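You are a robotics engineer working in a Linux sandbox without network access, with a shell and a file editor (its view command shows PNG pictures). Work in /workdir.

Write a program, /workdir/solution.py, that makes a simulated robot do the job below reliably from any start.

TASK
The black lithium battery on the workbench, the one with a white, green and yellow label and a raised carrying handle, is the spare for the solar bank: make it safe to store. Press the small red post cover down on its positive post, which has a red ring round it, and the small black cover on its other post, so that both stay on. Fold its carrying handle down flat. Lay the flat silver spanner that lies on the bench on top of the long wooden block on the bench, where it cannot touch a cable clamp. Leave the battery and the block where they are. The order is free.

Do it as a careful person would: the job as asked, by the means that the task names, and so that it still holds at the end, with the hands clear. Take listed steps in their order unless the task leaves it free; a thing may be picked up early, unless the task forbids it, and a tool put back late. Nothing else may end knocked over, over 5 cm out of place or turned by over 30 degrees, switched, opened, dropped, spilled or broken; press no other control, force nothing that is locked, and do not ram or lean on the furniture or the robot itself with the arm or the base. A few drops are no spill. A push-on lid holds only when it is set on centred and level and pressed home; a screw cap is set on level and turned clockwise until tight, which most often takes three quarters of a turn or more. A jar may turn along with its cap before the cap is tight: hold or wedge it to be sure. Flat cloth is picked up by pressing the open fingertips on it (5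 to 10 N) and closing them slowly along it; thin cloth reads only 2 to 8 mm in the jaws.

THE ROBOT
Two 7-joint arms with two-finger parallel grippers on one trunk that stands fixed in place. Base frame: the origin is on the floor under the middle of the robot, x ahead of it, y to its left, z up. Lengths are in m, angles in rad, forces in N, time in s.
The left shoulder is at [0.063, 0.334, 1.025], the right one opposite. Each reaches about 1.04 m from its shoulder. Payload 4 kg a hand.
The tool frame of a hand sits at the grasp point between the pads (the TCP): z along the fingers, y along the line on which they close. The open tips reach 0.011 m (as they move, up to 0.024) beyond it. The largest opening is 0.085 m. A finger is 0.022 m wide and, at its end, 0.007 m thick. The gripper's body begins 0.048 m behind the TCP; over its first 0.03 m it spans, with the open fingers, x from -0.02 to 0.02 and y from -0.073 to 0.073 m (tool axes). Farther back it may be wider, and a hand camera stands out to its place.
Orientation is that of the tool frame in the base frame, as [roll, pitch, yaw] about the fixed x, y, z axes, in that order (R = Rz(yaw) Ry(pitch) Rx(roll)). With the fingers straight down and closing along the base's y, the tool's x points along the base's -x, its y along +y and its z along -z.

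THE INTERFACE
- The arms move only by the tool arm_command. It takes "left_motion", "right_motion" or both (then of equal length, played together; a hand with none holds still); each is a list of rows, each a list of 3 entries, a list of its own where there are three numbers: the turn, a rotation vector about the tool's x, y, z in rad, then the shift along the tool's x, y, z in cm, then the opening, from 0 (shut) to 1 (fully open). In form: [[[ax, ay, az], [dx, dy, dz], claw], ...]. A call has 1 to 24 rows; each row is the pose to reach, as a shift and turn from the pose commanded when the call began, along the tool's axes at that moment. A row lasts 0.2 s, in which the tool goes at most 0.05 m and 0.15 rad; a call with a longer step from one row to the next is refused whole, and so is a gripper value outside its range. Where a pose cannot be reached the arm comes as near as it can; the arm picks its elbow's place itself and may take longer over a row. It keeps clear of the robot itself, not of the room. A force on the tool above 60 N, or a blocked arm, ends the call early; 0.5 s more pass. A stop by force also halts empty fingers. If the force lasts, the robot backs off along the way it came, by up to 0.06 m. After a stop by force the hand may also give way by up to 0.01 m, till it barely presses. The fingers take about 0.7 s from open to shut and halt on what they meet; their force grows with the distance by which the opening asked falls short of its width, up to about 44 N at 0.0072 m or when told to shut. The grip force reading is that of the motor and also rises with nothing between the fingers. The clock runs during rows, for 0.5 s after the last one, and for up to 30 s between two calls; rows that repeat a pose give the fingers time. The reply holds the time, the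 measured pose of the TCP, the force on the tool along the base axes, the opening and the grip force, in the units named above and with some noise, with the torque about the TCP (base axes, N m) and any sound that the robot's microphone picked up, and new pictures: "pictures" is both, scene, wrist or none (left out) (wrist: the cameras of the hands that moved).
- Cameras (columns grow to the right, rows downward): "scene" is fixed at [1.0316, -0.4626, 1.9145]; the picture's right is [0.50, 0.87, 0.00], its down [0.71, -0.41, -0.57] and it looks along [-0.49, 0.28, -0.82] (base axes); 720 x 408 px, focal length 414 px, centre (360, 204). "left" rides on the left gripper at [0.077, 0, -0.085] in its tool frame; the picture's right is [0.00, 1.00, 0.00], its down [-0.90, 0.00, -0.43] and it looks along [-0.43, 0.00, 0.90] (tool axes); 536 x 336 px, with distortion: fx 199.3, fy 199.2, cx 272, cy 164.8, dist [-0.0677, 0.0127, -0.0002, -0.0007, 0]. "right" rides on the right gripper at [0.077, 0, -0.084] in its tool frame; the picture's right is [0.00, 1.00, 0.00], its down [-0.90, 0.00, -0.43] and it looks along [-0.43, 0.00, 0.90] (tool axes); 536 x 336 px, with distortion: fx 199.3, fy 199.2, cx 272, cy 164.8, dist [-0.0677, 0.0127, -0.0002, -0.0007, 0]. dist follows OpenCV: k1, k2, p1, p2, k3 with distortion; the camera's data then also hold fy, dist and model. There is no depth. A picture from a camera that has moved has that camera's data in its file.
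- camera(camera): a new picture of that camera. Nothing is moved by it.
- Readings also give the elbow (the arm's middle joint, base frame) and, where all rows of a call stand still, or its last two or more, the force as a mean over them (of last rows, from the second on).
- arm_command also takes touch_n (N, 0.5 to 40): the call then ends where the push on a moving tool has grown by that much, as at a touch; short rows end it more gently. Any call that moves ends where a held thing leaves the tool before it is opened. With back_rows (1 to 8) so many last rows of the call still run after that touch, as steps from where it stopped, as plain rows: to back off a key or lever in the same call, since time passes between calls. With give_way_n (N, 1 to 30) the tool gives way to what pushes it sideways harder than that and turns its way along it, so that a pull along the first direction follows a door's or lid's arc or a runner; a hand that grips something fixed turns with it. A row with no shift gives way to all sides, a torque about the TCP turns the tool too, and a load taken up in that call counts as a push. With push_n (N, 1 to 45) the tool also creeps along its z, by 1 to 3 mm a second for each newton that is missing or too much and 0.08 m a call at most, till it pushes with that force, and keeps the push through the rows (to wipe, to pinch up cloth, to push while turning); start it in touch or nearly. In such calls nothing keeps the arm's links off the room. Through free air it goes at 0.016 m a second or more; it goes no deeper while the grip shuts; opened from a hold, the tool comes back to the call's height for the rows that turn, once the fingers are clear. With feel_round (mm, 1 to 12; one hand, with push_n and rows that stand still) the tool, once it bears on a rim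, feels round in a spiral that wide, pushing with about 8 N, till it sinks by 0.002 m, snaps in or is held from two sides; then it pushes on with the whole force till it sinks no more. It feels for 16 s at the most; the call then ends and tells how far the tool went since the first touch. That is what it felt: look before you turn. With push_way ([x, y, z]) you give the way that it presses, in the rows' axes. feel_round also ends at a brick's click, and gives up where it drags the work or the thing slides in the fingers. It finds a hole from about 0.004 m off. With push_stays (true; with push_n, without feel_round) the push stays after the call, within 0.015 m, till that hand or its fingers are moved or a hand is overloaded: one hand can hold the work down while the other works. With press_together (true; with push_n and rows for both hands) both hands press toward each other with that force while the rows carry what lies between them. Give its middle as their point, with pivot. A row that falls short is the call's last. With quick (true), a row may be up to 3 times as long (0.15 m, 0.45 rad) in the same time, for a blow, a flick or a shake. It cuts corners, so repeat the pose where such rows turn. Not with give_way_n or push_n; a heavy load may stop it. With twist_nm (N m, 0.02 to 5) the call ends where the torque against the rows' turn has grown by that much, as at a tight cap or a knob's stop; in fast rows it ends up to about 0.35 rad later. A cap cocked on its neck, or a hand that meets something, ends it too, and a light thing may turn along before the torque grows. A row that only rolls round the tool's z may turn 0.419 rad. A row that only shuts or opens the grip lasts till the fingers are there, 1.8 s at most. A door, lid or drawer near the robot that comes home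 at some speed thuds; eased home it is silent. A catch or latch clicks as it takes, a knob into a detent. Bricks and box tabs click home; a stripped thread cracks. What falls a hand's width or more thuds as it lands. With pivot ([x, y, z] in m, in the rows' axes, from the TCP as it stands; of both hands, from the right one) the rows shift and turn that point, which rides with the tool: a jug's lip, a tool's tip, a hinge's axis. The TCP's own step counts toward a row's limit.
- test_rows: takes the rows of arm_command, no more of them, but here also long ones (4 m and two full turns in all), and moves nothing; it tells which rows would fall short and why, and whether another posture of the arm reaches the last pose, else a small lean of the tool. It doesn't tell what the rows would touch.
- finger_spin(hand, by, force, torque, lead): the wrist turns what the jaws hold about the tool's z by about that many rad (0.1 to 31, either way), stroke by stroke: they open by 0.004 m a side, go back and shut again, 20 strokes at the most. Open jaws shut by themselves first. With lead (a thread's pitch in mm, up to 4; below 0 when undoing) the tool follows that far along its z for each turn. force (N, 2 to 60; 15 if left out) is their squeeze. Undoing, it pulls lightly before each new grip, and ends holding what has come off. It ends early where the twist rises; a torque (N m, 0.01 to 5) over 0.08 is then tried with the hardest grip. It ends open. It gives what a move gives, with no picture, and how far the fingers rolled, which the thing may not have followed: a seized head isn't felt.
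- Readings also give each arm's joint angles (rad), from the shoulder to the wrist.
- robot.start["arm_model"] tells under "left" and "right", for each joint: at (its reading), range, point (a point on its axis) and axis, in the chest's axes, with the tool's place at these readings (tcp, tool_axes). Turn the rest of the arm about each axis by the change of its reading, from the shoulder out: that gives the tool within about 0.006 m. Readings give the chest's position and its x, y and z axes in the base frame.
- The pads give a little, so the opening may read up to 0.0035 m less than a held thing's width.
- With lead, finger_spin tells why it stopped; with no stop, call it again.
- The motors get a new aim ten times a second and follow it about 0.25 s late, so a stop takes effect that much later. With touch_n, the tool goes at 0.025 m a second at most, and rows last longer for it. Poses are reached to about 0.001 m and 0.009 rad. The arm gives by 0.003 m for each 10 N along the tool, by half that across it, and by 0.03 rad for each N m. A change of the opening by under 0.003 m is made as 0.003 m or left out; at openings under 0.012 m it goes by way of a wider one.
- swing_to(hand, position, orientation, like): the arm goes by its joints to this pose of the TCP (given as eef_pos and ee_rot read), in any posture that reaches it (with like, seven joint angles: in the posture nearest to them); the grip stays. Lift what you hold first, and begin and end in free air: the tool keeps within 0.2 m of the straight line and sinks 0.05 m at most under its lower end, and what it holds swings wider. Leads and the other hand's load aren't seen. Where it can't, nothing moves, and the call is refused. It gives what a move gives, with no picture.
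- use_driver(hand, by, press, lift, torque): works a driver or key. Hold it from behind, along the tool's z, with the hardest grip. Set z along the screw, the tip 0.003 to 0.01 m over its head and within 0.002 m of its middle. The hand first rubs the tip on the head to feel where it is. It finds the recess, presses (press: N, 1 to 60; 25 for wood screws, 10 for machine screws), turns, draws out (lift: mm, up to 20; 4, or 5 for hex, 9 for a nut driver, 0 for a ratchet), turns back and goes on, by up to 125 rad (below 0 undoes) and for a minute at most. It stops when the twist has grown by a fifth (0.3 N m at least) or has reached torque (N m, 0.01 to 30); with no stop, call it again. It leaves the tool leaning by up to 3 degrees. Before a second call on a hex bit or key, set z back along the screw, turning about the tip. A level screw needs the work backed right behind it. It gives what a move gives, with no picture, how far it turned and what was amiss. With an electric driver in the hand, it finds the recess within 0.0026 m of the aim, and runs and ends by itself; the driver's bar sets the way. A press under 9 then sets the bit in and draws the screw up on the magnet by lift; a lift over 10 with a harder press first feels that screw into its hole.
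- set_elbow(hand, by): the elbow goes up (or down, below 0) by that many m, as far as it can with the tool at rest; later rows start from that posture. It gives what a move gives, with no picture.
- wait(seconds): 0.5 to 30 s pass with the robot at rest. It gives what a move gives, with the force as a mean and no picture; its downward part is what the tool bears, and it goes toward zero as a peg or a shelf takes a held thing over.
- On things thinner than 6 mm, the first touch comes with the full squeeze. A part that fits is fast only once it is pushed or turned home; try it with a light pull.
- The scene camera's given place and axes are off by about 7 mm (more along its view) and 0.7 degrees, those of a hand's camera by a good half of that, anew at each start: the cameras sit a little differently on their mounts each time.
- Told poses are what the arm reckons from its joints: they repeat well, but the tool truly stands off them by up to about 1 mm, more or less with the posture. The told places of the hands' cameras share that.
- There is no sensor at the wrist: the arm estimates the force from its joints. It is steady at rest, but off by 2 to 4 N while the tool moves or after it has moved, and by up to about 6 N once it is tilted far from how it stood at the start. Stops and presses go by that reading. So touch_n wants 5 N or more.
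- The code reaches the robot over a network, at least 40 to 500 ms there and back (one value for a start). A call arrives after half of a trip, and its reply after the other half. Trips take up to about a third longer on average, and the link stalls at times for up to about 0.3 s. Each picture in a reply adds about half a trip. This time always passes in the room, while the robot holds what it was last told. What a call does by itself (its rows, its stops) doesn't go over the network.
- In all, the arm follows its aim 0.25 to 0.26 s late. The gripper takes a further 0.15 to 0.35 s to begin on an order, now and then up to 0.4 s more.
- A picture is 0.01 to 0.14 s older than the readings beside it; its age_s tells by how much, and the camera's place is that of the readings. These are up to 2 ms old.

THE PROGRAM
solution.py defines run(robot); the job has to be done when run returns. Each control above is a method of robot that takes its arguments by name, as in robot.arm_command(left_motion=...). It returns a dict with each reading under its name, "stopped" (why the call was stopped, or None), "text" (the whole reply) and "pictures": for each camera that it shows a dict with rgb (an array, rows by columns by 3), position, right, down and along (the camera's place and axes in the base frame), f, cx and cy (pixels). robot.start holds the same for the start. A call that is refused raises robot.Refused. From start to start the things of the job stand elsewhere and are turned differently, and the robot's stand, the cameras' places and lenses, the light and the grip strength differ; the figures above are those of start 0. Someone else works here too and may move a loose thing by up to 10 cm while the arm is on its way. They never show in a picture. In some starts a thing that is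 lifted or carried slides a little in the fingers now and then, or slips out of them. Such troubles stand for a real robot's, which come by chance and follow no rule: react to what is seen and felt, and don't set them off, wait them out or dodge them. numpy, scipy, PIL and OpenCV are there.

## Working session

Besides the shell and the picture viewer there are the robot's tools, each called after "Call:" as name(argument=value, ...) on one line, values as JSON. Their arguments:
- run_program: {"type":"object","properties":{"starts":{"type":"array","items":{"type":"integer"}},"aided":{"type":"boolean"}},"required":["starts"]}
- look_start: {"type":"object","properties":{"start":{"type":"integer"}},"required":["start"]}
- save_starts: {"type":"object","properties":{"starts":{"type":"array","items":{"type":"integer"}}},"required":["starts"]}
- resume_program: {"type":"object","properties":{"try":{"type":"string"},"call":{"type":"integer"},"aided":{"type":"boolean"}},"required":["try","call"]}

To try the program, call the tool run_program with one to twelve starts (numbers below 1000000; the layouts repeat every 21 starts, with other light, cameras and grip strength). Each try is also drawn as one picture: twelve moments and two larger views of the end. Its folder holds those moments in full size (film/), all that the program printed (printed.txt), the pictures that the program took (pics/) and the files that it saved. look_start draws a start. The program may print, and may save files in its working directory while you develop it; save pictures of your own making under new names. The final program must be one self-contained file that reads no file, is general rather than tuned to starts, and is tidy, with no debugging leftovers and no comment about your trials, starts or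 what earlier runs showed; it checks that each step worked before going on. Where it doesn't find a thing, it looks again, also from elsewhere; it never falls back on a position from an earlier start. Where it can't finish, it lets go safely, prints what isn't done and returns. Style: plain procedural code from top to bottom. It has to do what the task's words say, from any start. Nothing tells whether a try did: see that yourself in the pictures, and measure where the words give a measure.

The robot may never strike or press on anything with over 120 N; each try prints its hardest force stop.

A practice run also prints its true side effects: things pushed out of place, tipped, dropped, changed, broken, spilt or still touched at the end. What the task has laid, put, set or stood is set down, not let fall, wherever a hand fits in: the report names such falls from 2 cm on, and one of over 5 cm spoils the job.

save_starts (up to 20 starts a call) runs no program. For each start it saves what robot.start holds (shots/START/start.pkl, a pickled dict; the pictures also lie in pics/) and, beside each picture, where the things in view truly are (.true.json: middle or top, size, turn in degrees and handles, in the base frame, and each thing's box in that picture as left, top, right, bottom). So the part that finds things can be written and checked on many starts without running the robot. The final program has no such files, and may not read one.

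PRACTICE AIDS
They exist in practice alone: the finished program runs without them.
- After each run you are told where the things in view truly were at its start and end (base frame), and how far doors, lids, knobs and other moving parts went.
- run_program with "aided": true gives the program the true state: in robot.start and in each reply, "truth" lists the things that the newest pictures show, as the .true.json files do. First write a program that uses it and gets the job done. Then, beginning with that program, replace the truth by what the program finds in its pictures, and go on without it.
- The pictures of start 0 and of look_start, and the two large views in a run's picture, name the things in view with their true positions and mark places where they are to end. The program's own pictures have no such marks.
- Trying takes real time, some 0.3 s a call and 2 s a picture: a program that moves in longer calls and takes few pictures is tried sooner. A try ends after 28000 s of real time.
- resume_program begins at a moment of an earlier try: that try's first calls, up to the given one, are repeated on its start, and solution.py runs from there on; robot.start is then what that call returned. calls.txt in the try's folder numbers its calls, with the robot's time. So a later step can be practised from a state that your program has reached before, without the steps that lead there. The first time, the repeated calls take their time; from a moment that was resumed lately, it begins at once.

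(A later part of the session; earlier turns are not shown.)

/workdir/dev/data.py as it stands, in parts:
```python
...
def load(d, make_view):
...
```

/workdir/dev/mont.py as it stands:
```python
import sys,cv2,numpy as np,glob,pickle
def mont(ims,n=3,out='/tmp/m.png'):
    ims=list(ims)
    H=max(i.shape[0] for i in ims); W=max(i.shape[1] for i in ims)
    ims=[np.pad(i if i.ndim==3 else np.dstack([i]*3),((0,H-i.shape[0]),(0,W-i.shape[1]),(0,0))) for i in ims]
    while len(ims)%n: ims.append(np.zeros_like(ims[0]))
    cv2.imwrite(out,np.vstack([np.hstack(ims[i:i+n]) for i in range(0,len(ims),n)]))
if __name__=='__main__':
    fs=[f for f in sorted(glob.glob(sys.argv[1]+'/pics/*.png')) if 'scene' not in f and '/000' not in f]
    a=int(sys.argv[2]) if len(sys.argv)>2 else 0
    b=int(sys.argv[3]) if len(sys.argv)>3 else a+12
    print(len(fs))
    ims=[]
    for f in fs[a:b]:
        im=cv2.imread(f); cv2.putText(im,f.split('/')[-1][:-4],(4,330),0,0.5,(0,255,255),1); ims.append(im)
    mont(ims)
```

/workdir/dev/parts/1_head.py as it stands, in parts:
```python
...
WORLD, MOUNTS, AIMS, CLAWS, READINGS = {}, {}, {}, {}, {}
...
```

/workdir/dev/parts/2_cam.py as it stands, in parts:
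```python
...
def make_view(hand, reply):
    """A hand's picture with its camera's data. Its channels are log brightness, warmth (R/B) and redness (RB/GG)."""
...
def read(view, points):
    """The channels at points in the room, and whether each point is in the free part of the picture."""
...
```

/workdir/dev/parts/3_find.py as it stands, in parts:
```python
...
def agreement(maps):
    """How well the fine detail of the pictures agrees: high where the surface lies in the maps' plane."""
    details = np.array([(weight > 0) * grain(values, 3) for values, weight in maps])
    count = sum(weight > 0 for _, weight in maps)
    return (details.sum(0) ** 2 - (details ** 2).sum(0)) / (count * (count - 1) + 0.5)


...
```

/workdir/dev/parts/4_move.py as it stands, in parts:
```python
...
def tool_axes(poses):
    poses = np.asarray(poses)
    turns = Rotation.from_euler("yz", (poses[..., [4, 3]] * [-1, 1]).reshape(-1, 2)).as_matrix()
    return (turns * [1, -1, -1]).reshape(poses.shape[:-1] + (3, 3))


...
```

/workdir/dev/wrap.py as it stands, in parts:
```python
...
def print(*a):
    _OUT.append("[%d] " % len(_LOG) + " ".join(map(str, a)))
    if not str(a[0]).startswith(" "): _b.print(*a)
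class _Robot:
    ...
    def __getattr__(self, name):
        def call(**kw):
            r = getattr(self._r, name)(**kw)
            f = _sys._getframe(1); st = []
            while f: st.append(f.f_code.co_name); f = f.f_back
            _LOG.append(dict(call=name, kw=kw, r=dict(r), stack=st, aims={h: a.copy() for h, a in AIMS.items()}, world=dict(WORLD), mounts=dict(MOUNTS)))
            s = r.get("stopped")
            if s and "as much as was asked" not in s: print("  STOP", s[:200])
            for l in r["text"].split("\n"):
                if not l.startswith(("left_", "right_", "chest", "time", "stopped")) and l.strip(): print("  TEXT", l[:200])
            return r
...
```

```bash
cd /workdir && wc -l dev/parts/*; ls -la runs/009_start29/log.pkl; for s in 29 21; do echo == $s; grep -v "^ \|handle \[" runs/009_start$s/out.txt | cut -c1-260; done
```

```text
   89 dev/parts/1_head.py
  175 dev/parts/2_cam.py
  300 dev/parts/3_find.py
  193 dev/parts/4_move.py
  227 dev/parts/5_job.py
  984 total
-rw-r--r-- 1 agent agent 33685969 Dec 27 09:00 runs/009_start29/log.pkl
== 29
[3]   TEXT left joints allow a turn about the tool's z of: [3.316, -3.665]
[4]   TEXT left joints allow a turn about the tool's z of: [3.316, -3.665]
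[5]   TEXT left joints allow a turn about the tool's z of: [3.316, -3.665]
[6]   TEXT left joints allow a turn about the tool's z of: [3.316, -3.665]
[7]   TEXT left joints allow a turn about the tool's z of: [4.887, -1.745]
[8]   TEXT left joints allow a turn about the tool's z of: [4.887, -1.745]
[9]   TEXT left joints allow a turn about the tool's z of: [3.142, -2.967]
[10]   TEXT left joints allow a turn about the tool's z of: [3.142, -2.967]
[11]   TEXT left joints allow a turn about the tool's z of: [4.189, -2.269]
[12]   TEXT left joints allow a turn about the tool's z of: [4.189, -2.269]
[13]   TEXT left joints allow a turn about the tool's z of: [1.92, -4.712]
[14]   TEXT left joints allow a turn about the tool's z of: [1.92, -4.712]
[15]   TEXT left joints allow a turn about the tool's z of: [1.92, -4.712]
[16]   TEXT left joints allow a turn about the tool's z of: [3.316, -3.665]
[18]   TEXT right joints allow a turn about the tool's z of: [3.665, -2.618]
[19]   TEXT right joints allow a turn about the tool's z of: [3.665, -2.618]
[20]   TEXT right joints allow a turn about the tool's z of: [3.665, -3.316]
[21]   TEXT right joints allow a turn about the tool's z of: [3.665, -3.316]
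[22]   TEXT right joints allow a turn about the tool's z of: [1.745, -4.887]
[23]   TEXT right joints allow a turn about the tool's z of: [1.745, -4.887]
[24]   TEXT right joints allow a turn about the tool's z of: [2.967, -3.142]
[25]   TEXT right joints allow a turn about the tool's z of: [2.967, -3.142]
[26]   TEXT right joints allow a turn about the tool's z of: [2.269, -4.189]
[27]   TEXT right joints allow a turn about the tool's z of: [2.269, -4.189]
[28]   TEXT right joints allow a turn about the tool's z of: [4.712, -1.92]
[29]   TEXT right joints allow a turn about the tool's z of: [4.712, -1.92]
[29]   bench 0.8220
[29]   battery [0.505  0.1368 3.2197] 0.81 0.40
[29]   block [ 0.4525 -0.506   1.1769] 0.72 0.75 / 0.33
[29]   spanner [ 0.5893 -0.3107  1.8792] [0.88 0.82 0.64 0.64 0.63 0.6 ]
[29]   cover red [ 0.5382 -0.1202  0.    ] [0.79 0.29 0.3 ]
[29]   cover black [0.5284 0.4498 0.    ] [0.7  0.1  0.48]
[29]   plan 0.24 left [0.49 0.14 1.07 0.08 0.  ] [0.57 0.14 1.07 0.08 0.  ]
[30]   TEXT right joints allow a turn about the tool's z of: [4.712, -1.92]
[31]   TEXT right joints allow a turn about the tool's z of: [3.665, -3.316]
[33]   TEXT left joints allow a turn about the tool's z of: [4.189, -2.443]
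[34]   TEXT left joints allow a turn about the tool's z of: [4.189, -2.443]
[35]   TEXT left joints allow a turn about the tool's z of: [4.189, -2.443]
[35]   battery close [0.4 0.4 1.9] 0.45
[36]   TEXT left joints allow a turn about the tool's z of: [4.363, -2.443]
[37]   TEXT left joints allow a turn about the tool's z of: [4.014, -2.618]
[38]   TEXT left joints allow a turn about the tool's z of: [4.189, -2.618]
[38]   handle touch 0.2000
[39]   TEXT left joints allow a turn about the tool's z of: [3.84, -2.618]
[40]   TEXT left joints allow a turn about the tool's z of: [3.84, -2.618]
[41]   TEXT left joints allow a turn about the tool's z of: [4.538, -2.443]
[42]   TEXT left joints allow a turn about the tool's z of: [4.538, -2.443]
[42] handle True
[42]   plan 0.45 right [ 0.59 -0.31  0.85 -1.26  0.  ] [ 0.45 -0.51  0.88 -1.96  0.  ]
[43]   TEXT left joints allow a turn about the tool's z of: [4.363, -2.443]
[44]   TEXT left joints allow a turn about the tool's z of: [2.618, -3.665]
[46]   TEXT right joints allow a turn about the tool's z of: [2.443, -5.061]
[47]   TEXT right joints allow a turn about the tool's z of: [2.443, -5.061]
[48]   TEXT right joints allow a turn about the tool's z of: [2.443, -5.061]
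[49]   TEXT right joints allow a turn about the tool's z of: [2.443, -5.061]
[49]   spanner [ 0.5896 -0.3102  1.8816] [0.92 0.83 0.59 0.61 0.51 0.47]
[50]   TEXT right joints allow a turn about the tool's z of: [2.443, -5.236]
[51]   TEXT right joints allow a turn about the tool's z of: [2.443, -5.236]
[51]   spanner [ 0.5896 -0.3099  1.8829] [0.92 0.85 0.63 0.6  0.92 0.85]
[52]   TEXT right joints allow a turn about the tool's z of: [2.443, -5.236]
[53]   TEXT right joints allow a turn about the tool's z of: [2.443, -5.236]
[53]   touch True 0.8201 [ 0.0019  0.0004 -0.002   0.      0.    ]
[54]   TEXT right joints allow a turn about the tool's z of: [2.443, -5.236]
[55]   TEXT right joints allow a turn about the tool's z of: [2.443, -5.236]
[55]   grip [0.0001 0.001  0.0227]
[56]   TEXT right joints allow a turn about the tool's z of: [2.443, -5.236]
[57]   TEXT right joints allow a turn about the tool's z of: [2.443, -5.061]
[58]   TEXT right joints allow a turn about the tool's z of: [1.571, -5.934]
[59]   TEXT right joints allow a turn about the tool's z of: [1.571, -5.934]
[60]   TEXT right joints allow a turn about the tool's z of: [2.269, -5.411]
[61]   TEXT right joints allow a turn about the tool's z of: [2.269, -5.411]
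[61]   block [ 0.428  -0.5094  1.4676] 0.42 0.57 / 0.20
[62]   TEXT right joints allow a turn about the tool's z of: [2.618, -5.76]
[63]   TEXT right joints allow a turn about the tool's z of: [2.618, -5.76]
[64]   TEXT right joints allow a turn about the tool's z of: [2.618, -5.76]
[65]   TEXT right joints allow a turn about the tool's z of: [2.618, -5.585]
[65]   laid True [-0.0012 -0.0002 -0.0002  0.      0.    ]
[66]   TEXT right joints allow a turn about the tool's z of: [2.618, -5.585]
[67]   TEXT right joints allow a turn about the tool's z of: [2.618, -5.585]
[68]   TEXT right joints allow a turn about the tool's z of: [1.571, -5.585]
[69]   TEXT right joints allow a turn about the tool's z of: [1.571, -5.585]
[69]   spanner [ 0.4499 -0.507   1.1793] [0.95 0.86 0.95 0.86 0.95 0.86]
[69]   ends [[-0.08, 0.002], [0.077, 0.002]]
[69] spanner True
[69]   plan 0.21 left [ 0.54 -0.12  0.85 -0.7   0.  ] [ 0.46  0.    1.04 -0.7   0.  ]
[70]   TEXT right joints allow a turn about the tool's z of: [1.571, -5.236]
[71]   TEXT right joints allow a turn about the tool's z of: [3.665, -2.618]
[73]   TEXT left joints allow a turn about the tool's z of: [3.316, -2.967]
[74]   TEXT left joints allow a turn about the tool's z of: [3.316, -2.967]
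[75]   TEXT left joints allow a turn about the tool's z of: [3.316, -2.967]
[76]   TEXT left joints allow a turn about the tool's z of: [3.316, -2.967]
[77]   TEXT left joints allow a turn about the tool's z of: [3.316, -2.967]
[77]   cover red [ 0.5397 -0.1208  0.    ] [0.67 0.22 0.1 ]
[78]   TEXT left joints allow a turn about the tool's z of: [3.491, -2.967]
[79]   TEXT left joints allow a turn about the tool's z of: [3.491, -2.967]
[79]   cover red [ 0.54   -0.1212  0.    ] [0.63 0.22 0.07]
[80]   TEXT left joints allow a turn about the tool's z of: [3.491, -2.967]
[81]   TEXT left joints allow a turn about the tool's z of: [3.491, -2.967]
[81]   touch True 0.8202 [ 0.0019  0.0002 -0.0133  0.      0.    ]
[82]   TEXT left joints allow a turn about the tool's z of: [3.491, -2.967]
[83]   TEXT left joints allow a turn about the tool's z of: [3.491, -2.967]
[83]   grip [-0.0001  0.0001  0.0155]
[84]   TEXT left joints allow a turn about the tool's z of: [3.491, -2.967]
[85]   TEXT left joints allow a turn about the tool's z of: [3.316, -2.967]
[86]   TEXT left joints allow a turn about the tool's z of: [3.84, -2.967]
[87]   TEXT left joints allow a turn about the tool's z of: [3.84, -3.142]
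[88]   TEXT left joints allow a turn about the tool's z of: [3.84, -3.142]
[88]   battery close [-0.1  0.3  1.9] 0.53
[88]   post [-0.  -0.1] 0.45
[89]   TEXT left joints allow a turn about the tool's z of: [3.665, -3.142]
[90]   TEXT left joints allow a turn about the tool's z of: [3.84, -3.142]
[91]   TEXT left joints allow a turn about the tool's z of: [3.84, -3.142]
[91]   over [-0.0012 -0.0003  0.0221  0.      0.    ] [0.4599 0.0042 1.015 ]
[92]   STOP stopped in row 4 (left hand): it sank and bears again, or is held from two sides; the commanded pose is now the measured one
[92]   TEXT left joints allow a turn about the tool's z of: [3.84, -3.142]
[92]   TEXT the left tool went since the first touch: [0.0026, 0.0002, -0.0213]
[92]   TEXT heard: snap
[92]   pressed [ 0.001   0.0001 -0.0041  0.      0.    ] [-0.6, -0.1, 0.3] ["left joints allow a turn about the tool's z of: [3.84, -3.142]", 'the left tool went since the first touch: [0.0026, 0.0002, -0.0213]', 'heard: snap', 'stopped in row 4 (left hand): i
[93]   TEXT left joints allow a turn about the tool's z of: [3.84, -3.142]
[93]   after [ 0.001   0.0001 -0.0041  0.      0.    ] [-0.4, 0.4, -0.4]
[94]   TEXT left joints allow a turn about the tool's z of: [3.84, -3.142]
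[95]   TEXT left joints allow a turn about the tool's z of: [3.665, -3.142]
[96]   TEXT left joints allow a turn about the tool's z of: [3.665, -3.142]
[97]   TEXT left joints allow a turn about the tool's z of: [3.665, -3.142]
[98]   TEXT left joints allow a turn about the tool's z of: [3.665, -3.142]
[99]   TEXT left joints allow a turn about the tool's z of: [3.84, -3.142]
[99]   top -0.0003 [-1.2, 2.1, 1.5]
[100]   TEXT left joints allow a turn about the tool's z of: [3.665, -3.142]
[100] red True
[100]   plan 0.16 left [0.53 0.45 0.85 0.17 0.  ] [ 0.44  0.26  1.04 -0.17  0.  ]
[101]   TEXT left joints allow a turn about the tool's z of: [3.84, -3.316]
[102]   TEXT left joints allow a turn about the tool's z of: [3.84, -4.014]
[103]   TEXT left joints allow a turn about the tool's z of: [3.84, -4.014]
[104]   TEXT left joints allow a turn about the tool's z of: [3.84, -4.014]
[105]   TEXT left joints allow a turn about the tool's z of: [3.84, -4.014]
[105]   cover black [0.531  0.4501 0.    ] [0.62 0.05 0.03]
[106]   TEXT left joints allow a turn about the tool's z of: [3.84, -4.014]
[107]   TEXT left joints allow a turn about the tool's z of: [3.84, -4.014]
[107]   cover black [0.5313 0.4504 0.    ] [0.58 0.07 0.02]
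[108]   TEXT left joints allow a turn about the tool's z of: [3.84, -4.014]
[109]   TEXT left joints allow a turn about the tool's z of: [3.84, -4.014]
[109]   touch True 0.8206 [ 0.0087 -0.003  -0.0128  0.      0.    ]
[110]   TEXT left joints allow a turn about the tool's z of: [3.84, -4.014]
[111]   TEXT left joints allow a turn about the tool's z of: [3.84, -4.014]
[111]   grip [-0.0018 -0.0008  0.0152]
[112]   TEXT left joints allow a turn about the tool's z of: [3.84, -4.014]
[113]   TEXT left joints allow a turn about the tool's z of: [3.665, -3.316]
[114]   TEXT left joints allow a turn about the tool's z of: [4.189, -2.967]
[115]   TEXT left joints allow a turn about the tool's z of: [4.189, -2.967]
[116]   TEXT left joints allow a turn about the tool's z of: [4.189, -2.967]
[116]   battery close [ 0.2 -0.4 -5. ] 0.71
[116]   post [0.2 0.2] 0.50
[117]   TEXT left joints allow a turn about the tool's z of: [4.189, -2.967]
[118]   TEXT left joints allow a turn about the tool's z of: [4.189, -2.967]
[119]   TEXT left joints allow a turn about the tool's z of: [4.189, -2.967]
[119]   over [-0.0041  0.0027  0.0228  0.      0.    ] [0.4399 0.2616 1.015 ]
[120]   STOP stopped in row 4 (left hand): it sank and bears again, or is held from two sides; the commanded pose is now the measured one
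[120]   TEXT left joints allow a turn about the tool's z of: [4.189, -3.142]
[120]   TEXT the left tool went since the first touch: [-0.0019, 0.0007, -0.016]
[120]   pressed [-0.0059  0.003   0.0015  0.      0.    ] [-1.0, 2.1, 0.3] ["left joints allow a turn about the tool's z of: [4.189, -3.142]", 'the left tool went since the first touch: [-0.0019, 0.0007, -0.016]', 'stopped in row 4 (left hand): it sank and bea
[121]   TEXT left joints allow a turn about the tool's z of: [4.189, -3.142]
[121]   after [-0.0057  0.003   0.0015  0.      0.    ] [-1.1, 2.1, -0.5]
[122]   TEXT left joints allow a turn about the tool's z of: [4.189, -3.142]
[122]   TEXT heard: thud, thud
[123]   TEXT left joints allow a turn about the tool's z of: [4.189, -3.142]
[124]   TEXT left joints allow a turn about the tool's z of: [4.189, -3.142]
[125]   TEXT left joints allow a turn about the tool's z of: [4.189, -3.142]
[126]   TEXT left joints allow a turn about the tool's z of: [4.189, -3.142]
[127]   TEXT left joints allow a turn about the tool's z of: [4.189, -3.142]
[127]   top -0.0067 [-4.2, 2.7, 16.6]
[128]   TEXT left joints allow a turn about the tool's z of: [4.014, -3.142]
[129]   TEXT left joints allow a turn about the tool's z of: [2.618, -3.316]
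[130]   TEXT left joints allow a turn about the tool's z of: [2.618, -3.316]
[131]   TEXT left joints allow a turn about the tool's z of: [2.618, -3.316]
[132]   TEXT left joints allow a turn about the tool's z of: [3.665, -3.491]
[133]   TEXT left joints allow a turn about the tool's z of: [3.665, -3.491]
[134]   TEXT left joints allow a turn about the tool's z of: [3.665, -3.491]
[135]   TEXT left joints allow a turn about the tool's z of: [2.443, -3.84]
[136]   TEXT left joints allow a turn about the tool's z of: [2.443, -3.84]
[137]   TEXT left joints allow a turn about the tool's z of: [2.443, -3.84]
[137]   cover black [0.7083 0.5384 0.    ] [0.28 0.15 0.27]
[138]   TEXT left joints allow a turn about the tool's z of: [2.443, -3.84]
[139]   TEXT left joints allow a turn about the tool's z of: [2.443, -3.84]
[140]   TEXT left joints allow a turn about the tool's z of: [2.793, -3.84]
[141]   TEXT left joints allow a turn about the tool's z of: [2.793, -3.84]
[142]   TEXT left joints allow a turn about the tool's z of: [4.712, -1.745]
[143]   TEXT left joints allow a turn about the tool's z of: [4.712, -1.745]
[144]   TEXT left joints allow a turn about the tool's z of: [3.142, -3.142]
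[145]   TEXT left joints allow a turn about the tool's z of: [3.142, -3.142]
[146]   TEXT left joints allow a turn about the tool's z of: [3.84, -2.618]
[147]   TEXT left joints allow a turn about the tool's z of: [3.84, -2.618]
[148]   TEXT left joints allow a turn about the tool's z of: [1.745, -4.887]
[149]   TEXT left joints allow a turn about the tool's z of: [1.745, -4.887]
[150]   TEXT left joints allow a turn about the tool's z of: [1.745, -4.887]
[151]   TEXT left joints allow a turn about the tool's z of: [3.316, -3.84]
[153]   TEXT right joints allow a turn about the tool's z of: [3.665, -2.618]
[154]   TEXT right joints allow a turn about the tool's z of: [3.665, -2.618]
[155]   TEXT right joints allow a turn about the tool's z of: [3.665, -2.967]
[156]   TEXT right joints allow a turn about the tool's z of: [3.665, -2.967]
[157]   TEXT right joints allow a turn about the tool's z of: [1.745, -4.712]
[158]   TEXT right joints allow a turn about the tool's z of: [1.745, -4.712]
< truncated lines 210-217 >
...e tool's z of: [4.712, -1.745]
[166]   TEXT right joints allow a turn about the tool's z of: [3.665, -3.316]
[168]   TEXT left joints allow a turn about the tool's z of: [3.316, -3.665]
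[169]   TEXT left joints allow a turn about the tool's z of: [3.316, -3.665]
[170]   TEXT left joints allow a turn about the tool's z of: [2.443, -3.84]
[171]   TEXT left joints allow a turn about the tool's z of: [2.443, -3.84]
[172]   TEXT left joints allow a turn about the tool's z of: [5.061, -1.571]
[173]   TEXT left joints allow a turn about the tool's z of: [5.061, -1.571]
[174]   TEXT left joints allow a turn about the tool's z of: [2.967, -4.014]
[175]   TEXT left joints allow a turn about the tool's z of: [2.967, -4.014]
[176]   TEXT left joints allow a turn about the tool's z of: [4.363, -2.094]
[177]   TEXT left joints allow a turn about the tool's z of: [4.363, -2.094]
[178]   TEXT left joints allow a turn about the tool's z of: [2.094, -4.538]
[179]   TEXT left joints allow a turn about the tool's z of: [2.094, -4.538]
[180]   TEXT left joints allow a turn about the tool's z of: [2.094, -4.538]
[181]   TEXT left joints allow a turn about the tool's z of: [3.316, -3.665]
[183]   TEXT right joints allow a turn about the tool's z of: [3.665, -3.316]
[184]   TEXT right joints allow a turn about the tool's z of: [3.665, -3.316]
[185]   TEXT right joints allow a turn about the tool's z of: [3.84, -2.443]
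[186]   TEXT right joints allow a turn about the tool's z of: [3.84, -2.443]
[187]   TEXT right joints allow a turn about the tool's z of: [1.571, -5.061]
[188]   TEXT right joints allow a turn about the tool's z of: [1.571, -5.061]
[189]   TEXT right joints allow a turn about the tool's z of: [4.014, -2.967]
[190]   TEXT right joints allow a turn about the tool's z of: [4.014, -2.967]
[191]   TEXT right joints allow a turn about the tool's z of: [2.094, -4.363]
[192]   TEXT right joints allow a turn about the tool's z of: [2.094, -4.363]
[193]   TEXT right joints allow a turn about the tool's z of: [4.538, -2.094]
[194]   TEXT right joints allow a turn about the tool's z of: [4.538, -2.094]
[194]   cover black [ 0.6918 -0.2619  0.    ] [0.33 0.17 0.06]
[194] black False
[195]   TEXT right joints allow a turn about the tool's z of: [4.538, -2.094]
[196]   TEXT right joints allow a turn about the tool's z of: [3.665, -3.316]
== 21
[3]   TEXT left joints allow a turn about the tool's z of: [3.316, -3.665]
[4]   TEXT left joints allow a turn about the tool's z of: [3.316, -3.665]
[5]   TEXT left joints allow a turn about the tool's z of: [3.316, -3.665]
[6]   TEXT left joints allow a turn about the tool's z of: [3.316, -3.665]
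[7]   TEXT left joints allow a turn about the tool's z of: [4.887, -1.745]
[8]   TEXT left joints allow a turn about the tool's z of: [4.887, -1.745]
[9]   TEXT left joints allow a turn about the tool's z of: [3.142, -2.967]
[10]   TEXT left joints allow a turn about the tool's z of: [3.142, -2.967]
[11]   TEXT left joints allow a turn about the tool's z of: [4.189, -2.269]
[12]   TEXT left joints allow a turn about the tool's z of: [4.189, -2.269]
[13]   TEXT left joints allow a turn about the tool's z of: [1.92, -4.712]
[14]   TEXT left joints allow a turn about the tool's z of: [1.92, -4.712]
[15]   TEXT left joints allow a turn about the tool's z of: [1.92, -4.712]
[16]   TEXT left joints allow a turn about the tool's z of: [3.316, -3.665]
[18]   TEXT right joints allow a turn about the tool's z of: [3.665, -2.618]
[19]   TEXT right joints allow a turn about the tool's z of: [3.665, -2.618]
[20]   TEXT right joints allow a turn about the tool's z of: [3.665, -3.316]
[21]   TEXT right joints allow a turn about the tool's z of: [3.665, -3.316]
[22]   TEXT right joints allow a turn about the tool's z of: [1.745, -4.887]
[23]   TEXT right joints allow a turn about the tool's z of: [1.745, -4.887]
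[24]   TEXT right joints allow a turn about the tool's z of: [2.967, -3.142]
[25]   TEXT right joints allow a turn about the tool's z of: [2.967, -3.142]
[26]   TEXT right joints allow a turn about the tool's z of: [2.269, -4.189]
[27]   TEXT right joints allow a turn about the tool's z of: [2.269, -4.189]
[28]   TEXT right joints allow a turn about the tool's z of: [4.712, -1.92]
[29]   TEXT right joints allow a turn about the tool's z of: [4.712, -1.92]
[29]   bench 0.8228
[29]   battery [0.5758 0.0116 0.0784] 0.73 0.48
[29]   block [ 0.57   -0.5784  1.6766] 0.60 0.79 / 0.35
[29]   spanner [ 0.5686 -0.3026  3.0404] [0.9  0.85 0.61 0.62 0.58 0.59]
[29]   cover red [ 0.6392 -0.2198  0.    ] [0.81 0.29 0.28]
[29]   cover black [0.6292 0.3507 0.    ] [0.78 0.15 0.35]
[29]   plan 0.52 left [0.59 0.01 1.07 0.08 0.15] [0.51 0.01 1.07 0.08 0.15]
[30]   TEXT right joints allow a turn about the tool's z of: [4.712, -1.92]
[31]   TEXT right joints allow a turn about the tool's z of: [3.665, -3.316]
[33]   TEXT left joints allow a turn about the tool's z of: [3.84, -2.269]
[34]   TEXT left joints allow a turn about the tool's z of: [3.84, -2.269]
[35]   TEXT left joints allow a turn about the tool's z of: [3.84, -2.269]
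[35]   battery close [0.6 0.3 2.9] 0.55
[36]   TEXT left joints allow a turn about the tool's z of: [4.014, -2.443]
[37]   TEXT left joints allow a turn about the tool's z of: [4.363, -2.269]
[38]   TEXT left joints allow a turn about the tool's z of: [4.363, -2.269]
[38]   handle touch 0.1973
[39]   TEXT left joints allow a turn about the tool's z of: [4.189, -2.269]
[40]   TEXT left joints allow a turn about the tool's z of: [4.189, -2.269]
[41]   TEXT left joints allow a turn about the tool's z of: [4.363, -2.269]
[42]   TEXT left joints allow a turn about the tool's z of: [4.363, -2.269]
[42] handle True
[42]   plan 0.28 right [ 0.57 -0.3   0.85 -0.1   0.  ] [ 0.57 -0.58  0.88 -1.46  0.  ]
[43]   TEXT left joints allow a turn about the tool's z of: [4.363, -2.269]
[44]   TEXT left joints allow a turn about the tool's z of: [2.618, -3.665]
[46]   TEXT right joints allow a turn about the tool's z of: [3.665, -4.014]
[47]   TEXT right joints allow a turn about the tool's z of: [3.665, -4.014]
[48]   TEXT right joints allow a turn about the tool's z of: [3.665, -4.014]
[49]   TEXT right joints allow a turn about the tool's z of: [3.665, -4.014]
[49]   spanner [ 0.5678 -0.3027  3.0383] [0.93 0.86 0.93 0.86 0.86 0.93]
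[50]   TEXT right joints allow a turn about the tool's z of: [3.665, -4.014]
[51]   TEXT right joints allow a turn about the tool's z of: [3.665, -4.014]
[51]   spanner [ 0.5676 -0.3028  3.0387] [0.92 0.86 0.92 0.86 0.86 0.92]
[52]   TEXT right joints allow a turn about the tool's z of: [3.665, -4.014]
[53]   TEXT right joints allow a turn about the tool's z of: [3.665, -4.014]
[53]   touch True 0.8201 [-0.0015  0.0009 -0.0028  0.      0.    ]
[54]   TEXT right joints allow a turn about the tool's z of: [3.665, -4.014]
[55]   TEXT right joints allow a turn about the tool's z of: [3.665, -4.014]
[55]   grip [-0.0002 -0.0002  0.0225]
[56]   TEXT right joints allow a turn about the tool's z of: [3.665, -4.014]
[57]   TEXT right joints allow a turn about the tool's z of: [3.665, -4.014]
[58]   TEXT right joints allow a turn about the tool's z of: [2.269, -4.712]
[59]   TEXT right joints allow a turn about the tool's z of: [2.269, -4.712]
[60]   TEXT right joints allow a turn about the tool's z of: [2.094, -4.363]
[61]   TEXT right joints allow a turn about the tool's z of: [2.094, -4.363]
[61]   block [ 0.5735 -0.6095  1.6699] 0.46 0.73 / 0.10
[62]   TEXT right joints allow a turn about the tool's z of: [2.443, -4.538]
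[63]   TEXT right joints allow a turn about the tool's z of: [2.443, -4.538]
[64]   TEXT right joints allow a turn about the tool's z of: [2.443, -4.538]
[65]   TEXT right joints allow a turn about the tool's z of: [2.618, -4.712]
[65]   laid True [ 0.0013 -0.0003  0.      0.      0.    ]
[66]   TEXT right joints allow a turn about the tool's z of: [2.618, -4.712]
[67]   TEXT right joints allow a turn about the tool's z of: [2.618, -4.712]
[68]   TEXT right joints allow a turn about the tool's z of: [2.269, -4.538]
[69]   TEXT right joints allow a turn about the tool's z of: [2.269, -4.538]
[69]   spanner [ 0.5744 -0.6087  1.6701] [0.94 0.85 0.94 0.85 0.94 0.85]
[69]   ends [[-0.078, -0.001], [0.079, -0.001]]
[69] spanner True
[69]   plan 0.70 right [ 0.63 -0.23  0.85  0.87  0.45] [0.62 0.14 1.03 0.7  0.45]
[70]   TEXT right joints allow a turn about the tool's z of: [4.363, -3.142]
[71]   TEXT right joints allow a turn about the tool's z of: [4.363, -3.142]
[72]   TEXT right joints allow a turn about the tool's z of: [4.363, -3.142]
[73]   TEXT right joints allow a turn about the tool's z of: [4.363, -3.142]
[73]   cover red [ 0.6403 -0.219   0.    ] [0.85 0.24 0.1 ]
[74]   TEXT right joints allow a turn about the tool's z of: [4.538, -3.142]
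[75]   TEXT right joints allow a turn about the tool's z of: [4.538, -3.142]
[75]   cover red [ 0.6407 -0.2192  0.    ] [0.8  0.22 0.12]
[76]   TEXT right joints allow a turn about the tool's z of: [4.538, -3.142]
[77]   TEXT right joints allow a turn about the tool's z of: [4.712, -3.142]
[77]   touch True 0.8201 [-0.0008  0.0003 -0.0094  0.      0.    ]
[78]   TEXT right joints allow a turn about the tool's z of: [4.712, -3.142]
[79]   TEXT right joints allow a turn about the tool's z of: [4.712, -3.142]
[79]   grip [-0.0004 -0.      0.0206]
[80]   TEXT right joints allow a turn about the tool's z of: [4.712, -3.142]
[81]   TEXT right joints allow a turn about the tool's z of: [4.014, -2.967]
[82]   TEXT right joints allow a turn about the tool's z of: [3.142, -3.491]
[83]   TEXT right joints allow a turn about the tool's z of: [3.142, -3.491]
[84]   TEXT right joints allow a turn about the tool's z of: [3.142, -3.491]
[84]   battery close [ 1.1 -1.7 18.3] 0.52
[84]   post [-0.1  0. ] 0.47
[85]   TEXT right joints allow a turn about the tool's z of: [3.142, -3.491]
[86]   TEXT right joints allow a turn about the tool's z of: [3.142, -3.491]
[87]   TEXT right joints allow a turn about the tool's z of: [3.142, -3.491]
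[87]   over [-0.0004 -0.0003  0.0231  0.      0.    ] [0.6203 0.1441 1.0158]
[88]   STOP stopped in row 4 (right hand): it sank and bears again, or is held from two sides; the commanded pose is now the measured one
[88]   TEXT right joints allow a turn about the tool's z of: [3.491, -3.665]
[88]   TEXT the right tool went since the first touch: [0.0001, -0.0019, -0.0207]
[88]   TEXT heard: snap
[88]   pressed [-0.0008 -0.0017 -0.0034  0.      0.    ] [1.6, 0.6, 1.2] ["right joints allow a turn about the tool's z of: [3.491, -3.665]", 'the right tool went since the first touch: [0.0001, -0.0019, -0.0207]', 'heard: snap', 'stopped in row 4 (right hand)
[89]   TEXT right joints allow a turn about the tool's z of: [3.491, -3.665]
[89]   after [-0.0008 -0.0017 -0.0034  0.      0.    ] [1.5, -0.4, 2.0]
[90]   TEXT right joints allow a turn about the tool's z of: [3.491, -3.665]
[91]   TEXT right joints allow a turn about the tool's z of: [3.142, -3.491]
[92]   TEXT right joints allow a turn about the tool's z of: [3.142, -3.491]
[93]   TEXT right joints allow a turn about the tool's z of: [3.142, -3.491]
[94]   TEXT right joints allow a turn about the tool's z of: [3.142, -3.491]
[95]   TEXT right joints allow a turn about the tool's z of: [3.316, -3.491]
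[95]   top -0.0010 [-3.5, -4.4, 15.5]
[96]   TEXT right joints allow a turn about the tool's z of: [3.142, -3.491]
[96] red True
[96]   plan 0.64 left [0.62 0.35 0.85 0.   0.45] [ 0.64 -0.11  1.03 -0.7   0.45]
[97]   TEXT right joints allow a turn about the tool's z of: [2.967, -3.316]
[98]   TEXT right joints allow a turn about the tool's z of: [3.84, -3.316]
[100]   TEXT left joints allow a turn about the tool's z of: [4.014, -4.014]
[101]   TEXT left joints allow a turn about the tool's z of: [4.014, -4.014]
[102]   TEXT left joints allow a turn about the tool's z of: [4.014, -4.014]
[103]   TEXT left joints allow a turn about the tool's z of: [4.014, -4.014]
[103]   cover black [0.6315 0.3506 0.    ] [0.73 0.17 0.01]
[104]   TEXT left joints allow a turn about the tool's z of: [4.014, -4.014]
[105]   TEXT left joints allow a turn about the tool's z of: [4.014, -4.014]
[105]   cover black [0.6319 0.3506 0.    ] [0.7  0.19 0.02]
[106]   TEXT left joints allow a turn about the tool's z of: [4.014, -4.014]
[107]   TEXT left joints allow a turn about the tool's z of: [4.189, -4.189]
[107]   touch True 0.8198 [-0.0004 -0.0024 -0.0097  0.      0.    ]
[108]   TEXT left joints allow a turn about the tool's z of: [4.189, -4.189]
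[109]   TEXT left joints allow a turn about the tool's z of: [4.189, -4.189]
[109]   grip [-0.0005 -0.0004  0.0205]
[110]   TEXT left joints allow a turn about the tool's z of: [4.189, -4.189]
[111]   TEXT left joints allow a turn about the tool's z of: [3.84, -3.316]
[112]   TEXT left joints allow a turn about the tool's z of: [3.491, -3.316]
[113]   TEXT left joints allow a turn about the tool's z of: [3.491, -3.316]
[114]   TEXT left joints allow a turn about the tool's z of: [3.491, -3.316]
[114]   battery close [ -1.8   1.5 -22.1] 0.32
[114]   post [0. 0.] 0.45
[115]   TEXT left joints allow a turn about the tool's z of: [3.316, -3.142]
[116]   TEXT left joints allow a turn about the tool's z of: [3.491, -3.142]
[117]   TEXT left joints allow a turn about the tool's z of: [3.491, -3.142]
[117]   over [-0.0005  0.001   0.0235  0.      0.    ] [ 0.6416 -0.1126  1.0158]
[118]   STOP stopped in row 4 (left hand): it sank and bears again, or is held from two sides; the commanded pose is now the measured one
[118]   TEXT left joints allow a turn about the tool's z of: [3.491, -3.491]
[118]   TEXT the left tool went since the first touch: [0.0019, -0.0028, -0.0225]
[118]   TEXT heard: snap
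[118]   pressed [ 0.0008 -0.0014 -0.0052  0.      0.    ] [-0.6, -0.8, 2.7] ["left joints allow a turn about the tool's z of: [3.491, -3.491]", 'the left tool went since the first touch: [0.0019, -0.0028, -0.0225]', 'heard: snap', 'stopped in row 4 (left hand)
[119]   TEXT left joints allow a turn about the tool's z of: [3.491, -3.491]
[119]   after [ 0.0008 -0.0015 -0.0052  0.      0.    ] [-1.2, -0.4, 3.0]
[120]   TEXT left joints allow a turn about the tool's z of: [3.491, -3.491]
[121]   TEXT left joints allow a turn about the tool's z of: [3.491, -3.316]
[122]   TEXT left joints allow a turn about the tool's z of: [3.491, -3.316]
[123]   TEXT left joints allow a turn about the tool's z of: [3.491, -3.316]
[124]   TEXT left joints allow a turn about the tool's z of: [3.491, -3.316]
[125]   TEXT left joints allow a turn about the tool's z of: [3.491, -3.491]
[125]   top -0.0011 [-1.8, 1.4, 14.9]
[126]   TEXT left joints allow a turn about the tool's z of: [3.491, -3.142]
[126] black True
[127]   TEXT left joints allow a turn about the tool's z of: [3.316, -3.142]
[128]   TEXT left joints allow a turn about the tool's z of: [2.443, -3.84]
```

```bash
cd /workdir && sed -i 's/if not l.startswith(("left_", "right_", "chest", "time", "stopped")) and l.strip()/if not l.startswith(("left_", "right_", "chest", "time", "stopped", "left joints", "right joints")) and l.strip()/' dev/wrap.py && cat > dev/env.py <<'EOF'
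import sys,glob,pickle,time,numpy as np
sys.path.insert(0,'/workdir/dev')
from mont import mont
exec(''.join(open(f).read() for f in sorted(glob.glob('/workdir/dev/parts/*.py'))))
np.set_printoptions(precision=4,suppress=True,linewidth=200)
def loadlog(d):
    return pickle.load(open(glob.glob('/workdir/runs/'+d)[0]+'/log.pkl','rb'))
def hand_of(e):
    return e['kw'].get('hand') or ('left' if 'left_motion' in e['kw'] else 'right')
def restore(e):
    WORLD.clear(); WORLD.update(e['world']); MOUNTS.update(e['mounts'])
def view_of(e):
    restore(e); return make_view(hand_of(e),e['r'])
def truth(e):
    return {t['name']:t for t in e['r'].get('truth') or []}
EOF
cat > dev/t11.py <<'EOF'
from env import *
L=loadlog('009_start29')['log']
for i in range(44,120):
    e=L[i]; h=hand_of(e); aim=L[i+1]['aims'][h]; r=e['r']
    A=Rotation.from_euler('xyz',r[h+'_ee_rot']).as_matrix()
    print(i,h[0],e['stack'][0][:4],e['stack'][1][:6],'S' if r['stopped'] else ' ',np.round((r[h+'_eef_pos']-aim[:3])*1000,1),np.round(Rotation.from_matrix(A@tool_axes(aim).T).as_rotvec()*1000).astype(int))
EOF
cd dev && python3 t11.py
```

```text
44 l swin park   [ 0.  -0.2  0.2] [ 0 -2  0]
45 r send <genex   [ 0.5  0.5 -0.5] [ 1 -3 -3]
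46 r send set_cl   [ 0.8 -0.1  0.2] [ 1 -3 -3]
47 r send <genex   [ 0.8 -0.1  0.2] [ 1 -3 -3]
48 r send look   [ 0.8 -0.1  0.2] [ 1 -3 -3]
49 r send <genex   [0.8 0.5 0.3] [ 1 -3 -5]
50 r send look   [0.7 0.4 0.3] [ 1 -3 -5]
51 r send <genex   [0.7 0.1 0.4] [ 1 -3 -6]
52 r send <genex S [0. 0. 0.] [ 0 -2 -6]
53 r send <genex   [-0.2  0.   0.1] [ 1 -3 -6]
54 r send set_cl   [-0.3  0.1  0.4] [ 1 -3  2]
55 r send look   [-0.3  0.1  0.4] [ 1 -3  2]
56 r send <genex   [-1.1 -0.7 -0.2] [ 3 -3  2]
57 r send <genex   [-2.   0.2 -0.5] [ 3 -5  0]
58 r send look   [-1.7  0.4 -0.9] [ 3 -3  2]
59 r send <genex   [-1.3 -0.6 -0.6] [ 1 -2  3]
60 r send look   [-1.6 -0.8 -0.4] [ 3 -3  1]
61 r send <genex   [-1.6 -0.8  0.5] [ 2 -7  1]
62 r send <genex   [-1.3  0.1 -0.8] [ 3 -3  1]
63 r send look   [-1.3  0.1 -0.3] [ 3 -3  1]
64 r send <genex S [0. 0. 0.] [ 3 -3  1]
65 r send <genex   [ 0.   0.1 -0.1] [ 3 -3  1]
66 r send set_cl   [0.1 0.  0. ] [ 3 -3  1]
67 r send <genex   [-0.5  0.2  0.1] [ 2 -5  1]
68 r send look   [-0.5  0.2  0.2] [ 3 -3  1]
69 r send <genex   [-0.3 -0.2 -0. ] [ 2 -5  1]
70 r send <genex   [-0.6  0.3  0.1] [-2 -3  0]
71 r swin park   [-0.4 -0.6 -0.3] [-2 -1 -2]
72 l send <genex   [ 0.8 -0.9 -0. ] [2 1 2]
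73 l send <genex   [ 0.7 -0.8 -0.4] [2 1 2]
74 l send set_cl   [ 0.8 -0.7 -0.1] [-1  1  2]
75 l send <genex   [ 0.8 -0.7 -0.1] [-1  1  2]
76 l send look   [ 0.8 -0.7 -0.1] [-1  1  2]
77 l send <genex   [ 1.   0.1 -0. ] [0 0 2]
78 l send look   [0.9 0.1 0.2] [0 0 2]
79 l send <genex   [ 1.3 -0.   0.1] [-1  1  2]
80 l send <genex S [0. 0. 0.] [0 0 2]
81 l send <genex   [-0.7 -0.2 -0.3] [-1  1  2]
82 l send set_cl   [-0.5 -0.2 -0.3] [-1  1  2]
83 l send look   [-0.5 -0.2 -0.3] [-1  1  2]
84 l send <genex   [-1.4 -0.3 -0.2] [0 3 0]
85 l send <genex   [-1.3 -0.2 -0.5] [ 2 -3  2]
86 l send <genex   [-1.2 -0.5 -0.5] [ 2 -3  2]
87 l send look   [-1.3 -0.7 -0.1] [ 2 -3  2]
88 l send <genex   [-1.1 -1.2 -0.1] [ 2 -3  0]
89 l send <genex   [-0.9 -0.1 -0.2] [ 2 -3  2]
90 l send look   [-1.2 -0.3  0.1] [ 2 -3  2]
91 l send press_ S [0. 0. 0.] [-10 -12 -14]
92 l send look   [0. 0. 0.] [-10 -12 -14]
93 l send set_cl   [0. 0. 0.] [-10 -12 -14]
94 l send <genex   [-0.4  0.1  0.1] [-10 -12 -14]
95 l send look   [-0.4  0.3 -0.2] [-10 -12 -14]
96 l send set_cl   [-0.4  0.3 -0.1] [-10 -12 -14]
97 l send <genex   [ 0.8  0.1 -0.4] [-10 -12 -14]
98 l send <genex S [0. 0. 0.] [ -9 -13 -14]
99 l send <genex   [-0.8 -0.  -0.1] [-10 -12 -14]
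100 l send <genex   [ 6.2 -1.  -3.9] [-13  -7 -13]
101 l send <genex   [ 7.4 -2.9 -4.1] [-10  -7 -14]
102 l send set_cl   [ 7.3 -2.9 -4. ] [-10  -7 -14]
103 l send <genex   [ 7.3 -2.9 -4. ] [-10  -7 -14]
104 l send look   [ 7.3 -2.9 -4. ] [-10  -7 -14]
105 l send <genex   [ 7.8 -3.3 -4. ] [-10  -7 -14]
106 l send look   [ 7.8 -3.2 -4. ] [-10  -7 -14]
107 l send <genex   [ 7.5 -3.5 -4. ] [-10  -7 -14]
108 l send <genex S [0. 0. 0.] [ -8  -6 -13]
109 l send <genex   [ 1.1 -1.1 -0.3] [ -9  -9 -13]
110 l send set_cl   [ 0.8 -1.  -0.6] [ -9  -9 -14]
111 l send look   [ 0.8 -1.  -0.6] [ -9  -9 -14]
112 l send <genex   [-2.6  1.1 -0.1] [ -9  -9 -14]
113 l send <genex   [-5.4  3.1 -0.2] [ -7 -15 -14]
114 l send <genex   [-5.2  3.2 -0. ] [ -7 -13 -13]
115 l send look   [-5.1  3.3  0.3] [ -7 -15 -14]
116 l send <genex   [-4.2  3.   0.2] [ -7 -13 -13]
117 l send <genex   [-4.1  2.8  0.8] [ -7 -15 -14]
118 l send look   [-4.1  2.7  0.8] [ -7 -15 -14]
119 l send press_ S [0. 0. 0.] [-115  -28  -25]
```

```bash
cd /workdir/dev && cat > show.py <<'EOF'
from env import *
L=loadlog(sys.argv[1])['log']
crop=len(sys.argv)>3
ims=[]
sel=[]
for a in sys.argv[2].split(','):
    sel+=list(range(int(a.split('-')[0]),int(a.split('-')[-1])+1))
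for i in sel:
    if i>=len(L): break
    e=L[i]; h=hand_of(e)
    if e['r'].get('pictures') and h in e['r']['pictures']:
        im=e['r']['pictures'][h]['rgb'][...,::-1].copy()
        if crop: im=cv2.resize((255*(im[100:260,192:352]/255.)**0.6).astype(np.uint8),None,fx=2.5,fy=2.5,interpolation=cv2.INTER_CUBIC)
        cv2.putText(im,str(i),(4,16),0,0.6,(0,255,255),2); ims.append(im)
        print(i,e['stack'][2],{k[:5]:(t['centre'],t.get('tilt')) for k,t in truth(e).items() if 'cover' in k or k=='spanner'})
mont(ims,4 if crop else 3)
EOF
python3 show.py 009_start29 83-95,111-124 crop
```

```text
83 pick_up {'spann': ([0.451, -0.507, 0.861], 0), 'red p': ([0.54, -0.12, 0.832], 0)}
87 press_on_post {'spann': ([0.451, -0.507, 0.861], 0), 'red p': ([0.428, 0.03, 1.05], 0)}
90 press_on_post {'spann': ([0.451, -0.507, 0.861], 0), 'red p': ([0.458, 0.004, 1.03], 0)}
92 press_on_post {'spann': ([0.451, -0.507, 0.861], 0), 'red p': ([0.461, 0.004, 1.008], 0)}
95 press_on_post {'spann': ([0.451, -0.507, 0.861], 0), 'red p': ([0.461, 0.004, 1.008], 0)}
111 pick_up {'spann': ([0.451, -0.507, 0.861], 0), 'black': ([0.53, 0.45, 0.832], 0)}
115 press_on_post {'spann': ([0.451, -0.507, 0.861], 0), 'black': ([0.393, 0.272, 1.05], 1), 'red p': ([0.461, 0.004, 1.008], 0)}
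118 press_on_post {'spann': ([0.451, -0.507, 0.861], 0), 'black': ([0.435, 0.264, 1.031], 1), 'red p': ([0.461, 0.004, 1.008], 0)}
120 press_on_post {'spann': ([0.451, -0.507, 0.861], 0), 'black': ([0.425, 0.265, 1.011], 70), 'red p': ([0.461, 0.004, 1.008], 0)}
123 press_on_post {'spann': ([0.451, -0.507, 0.861], 0), 'red p': ([0.461, 0.004, 1.008], 0)}
```

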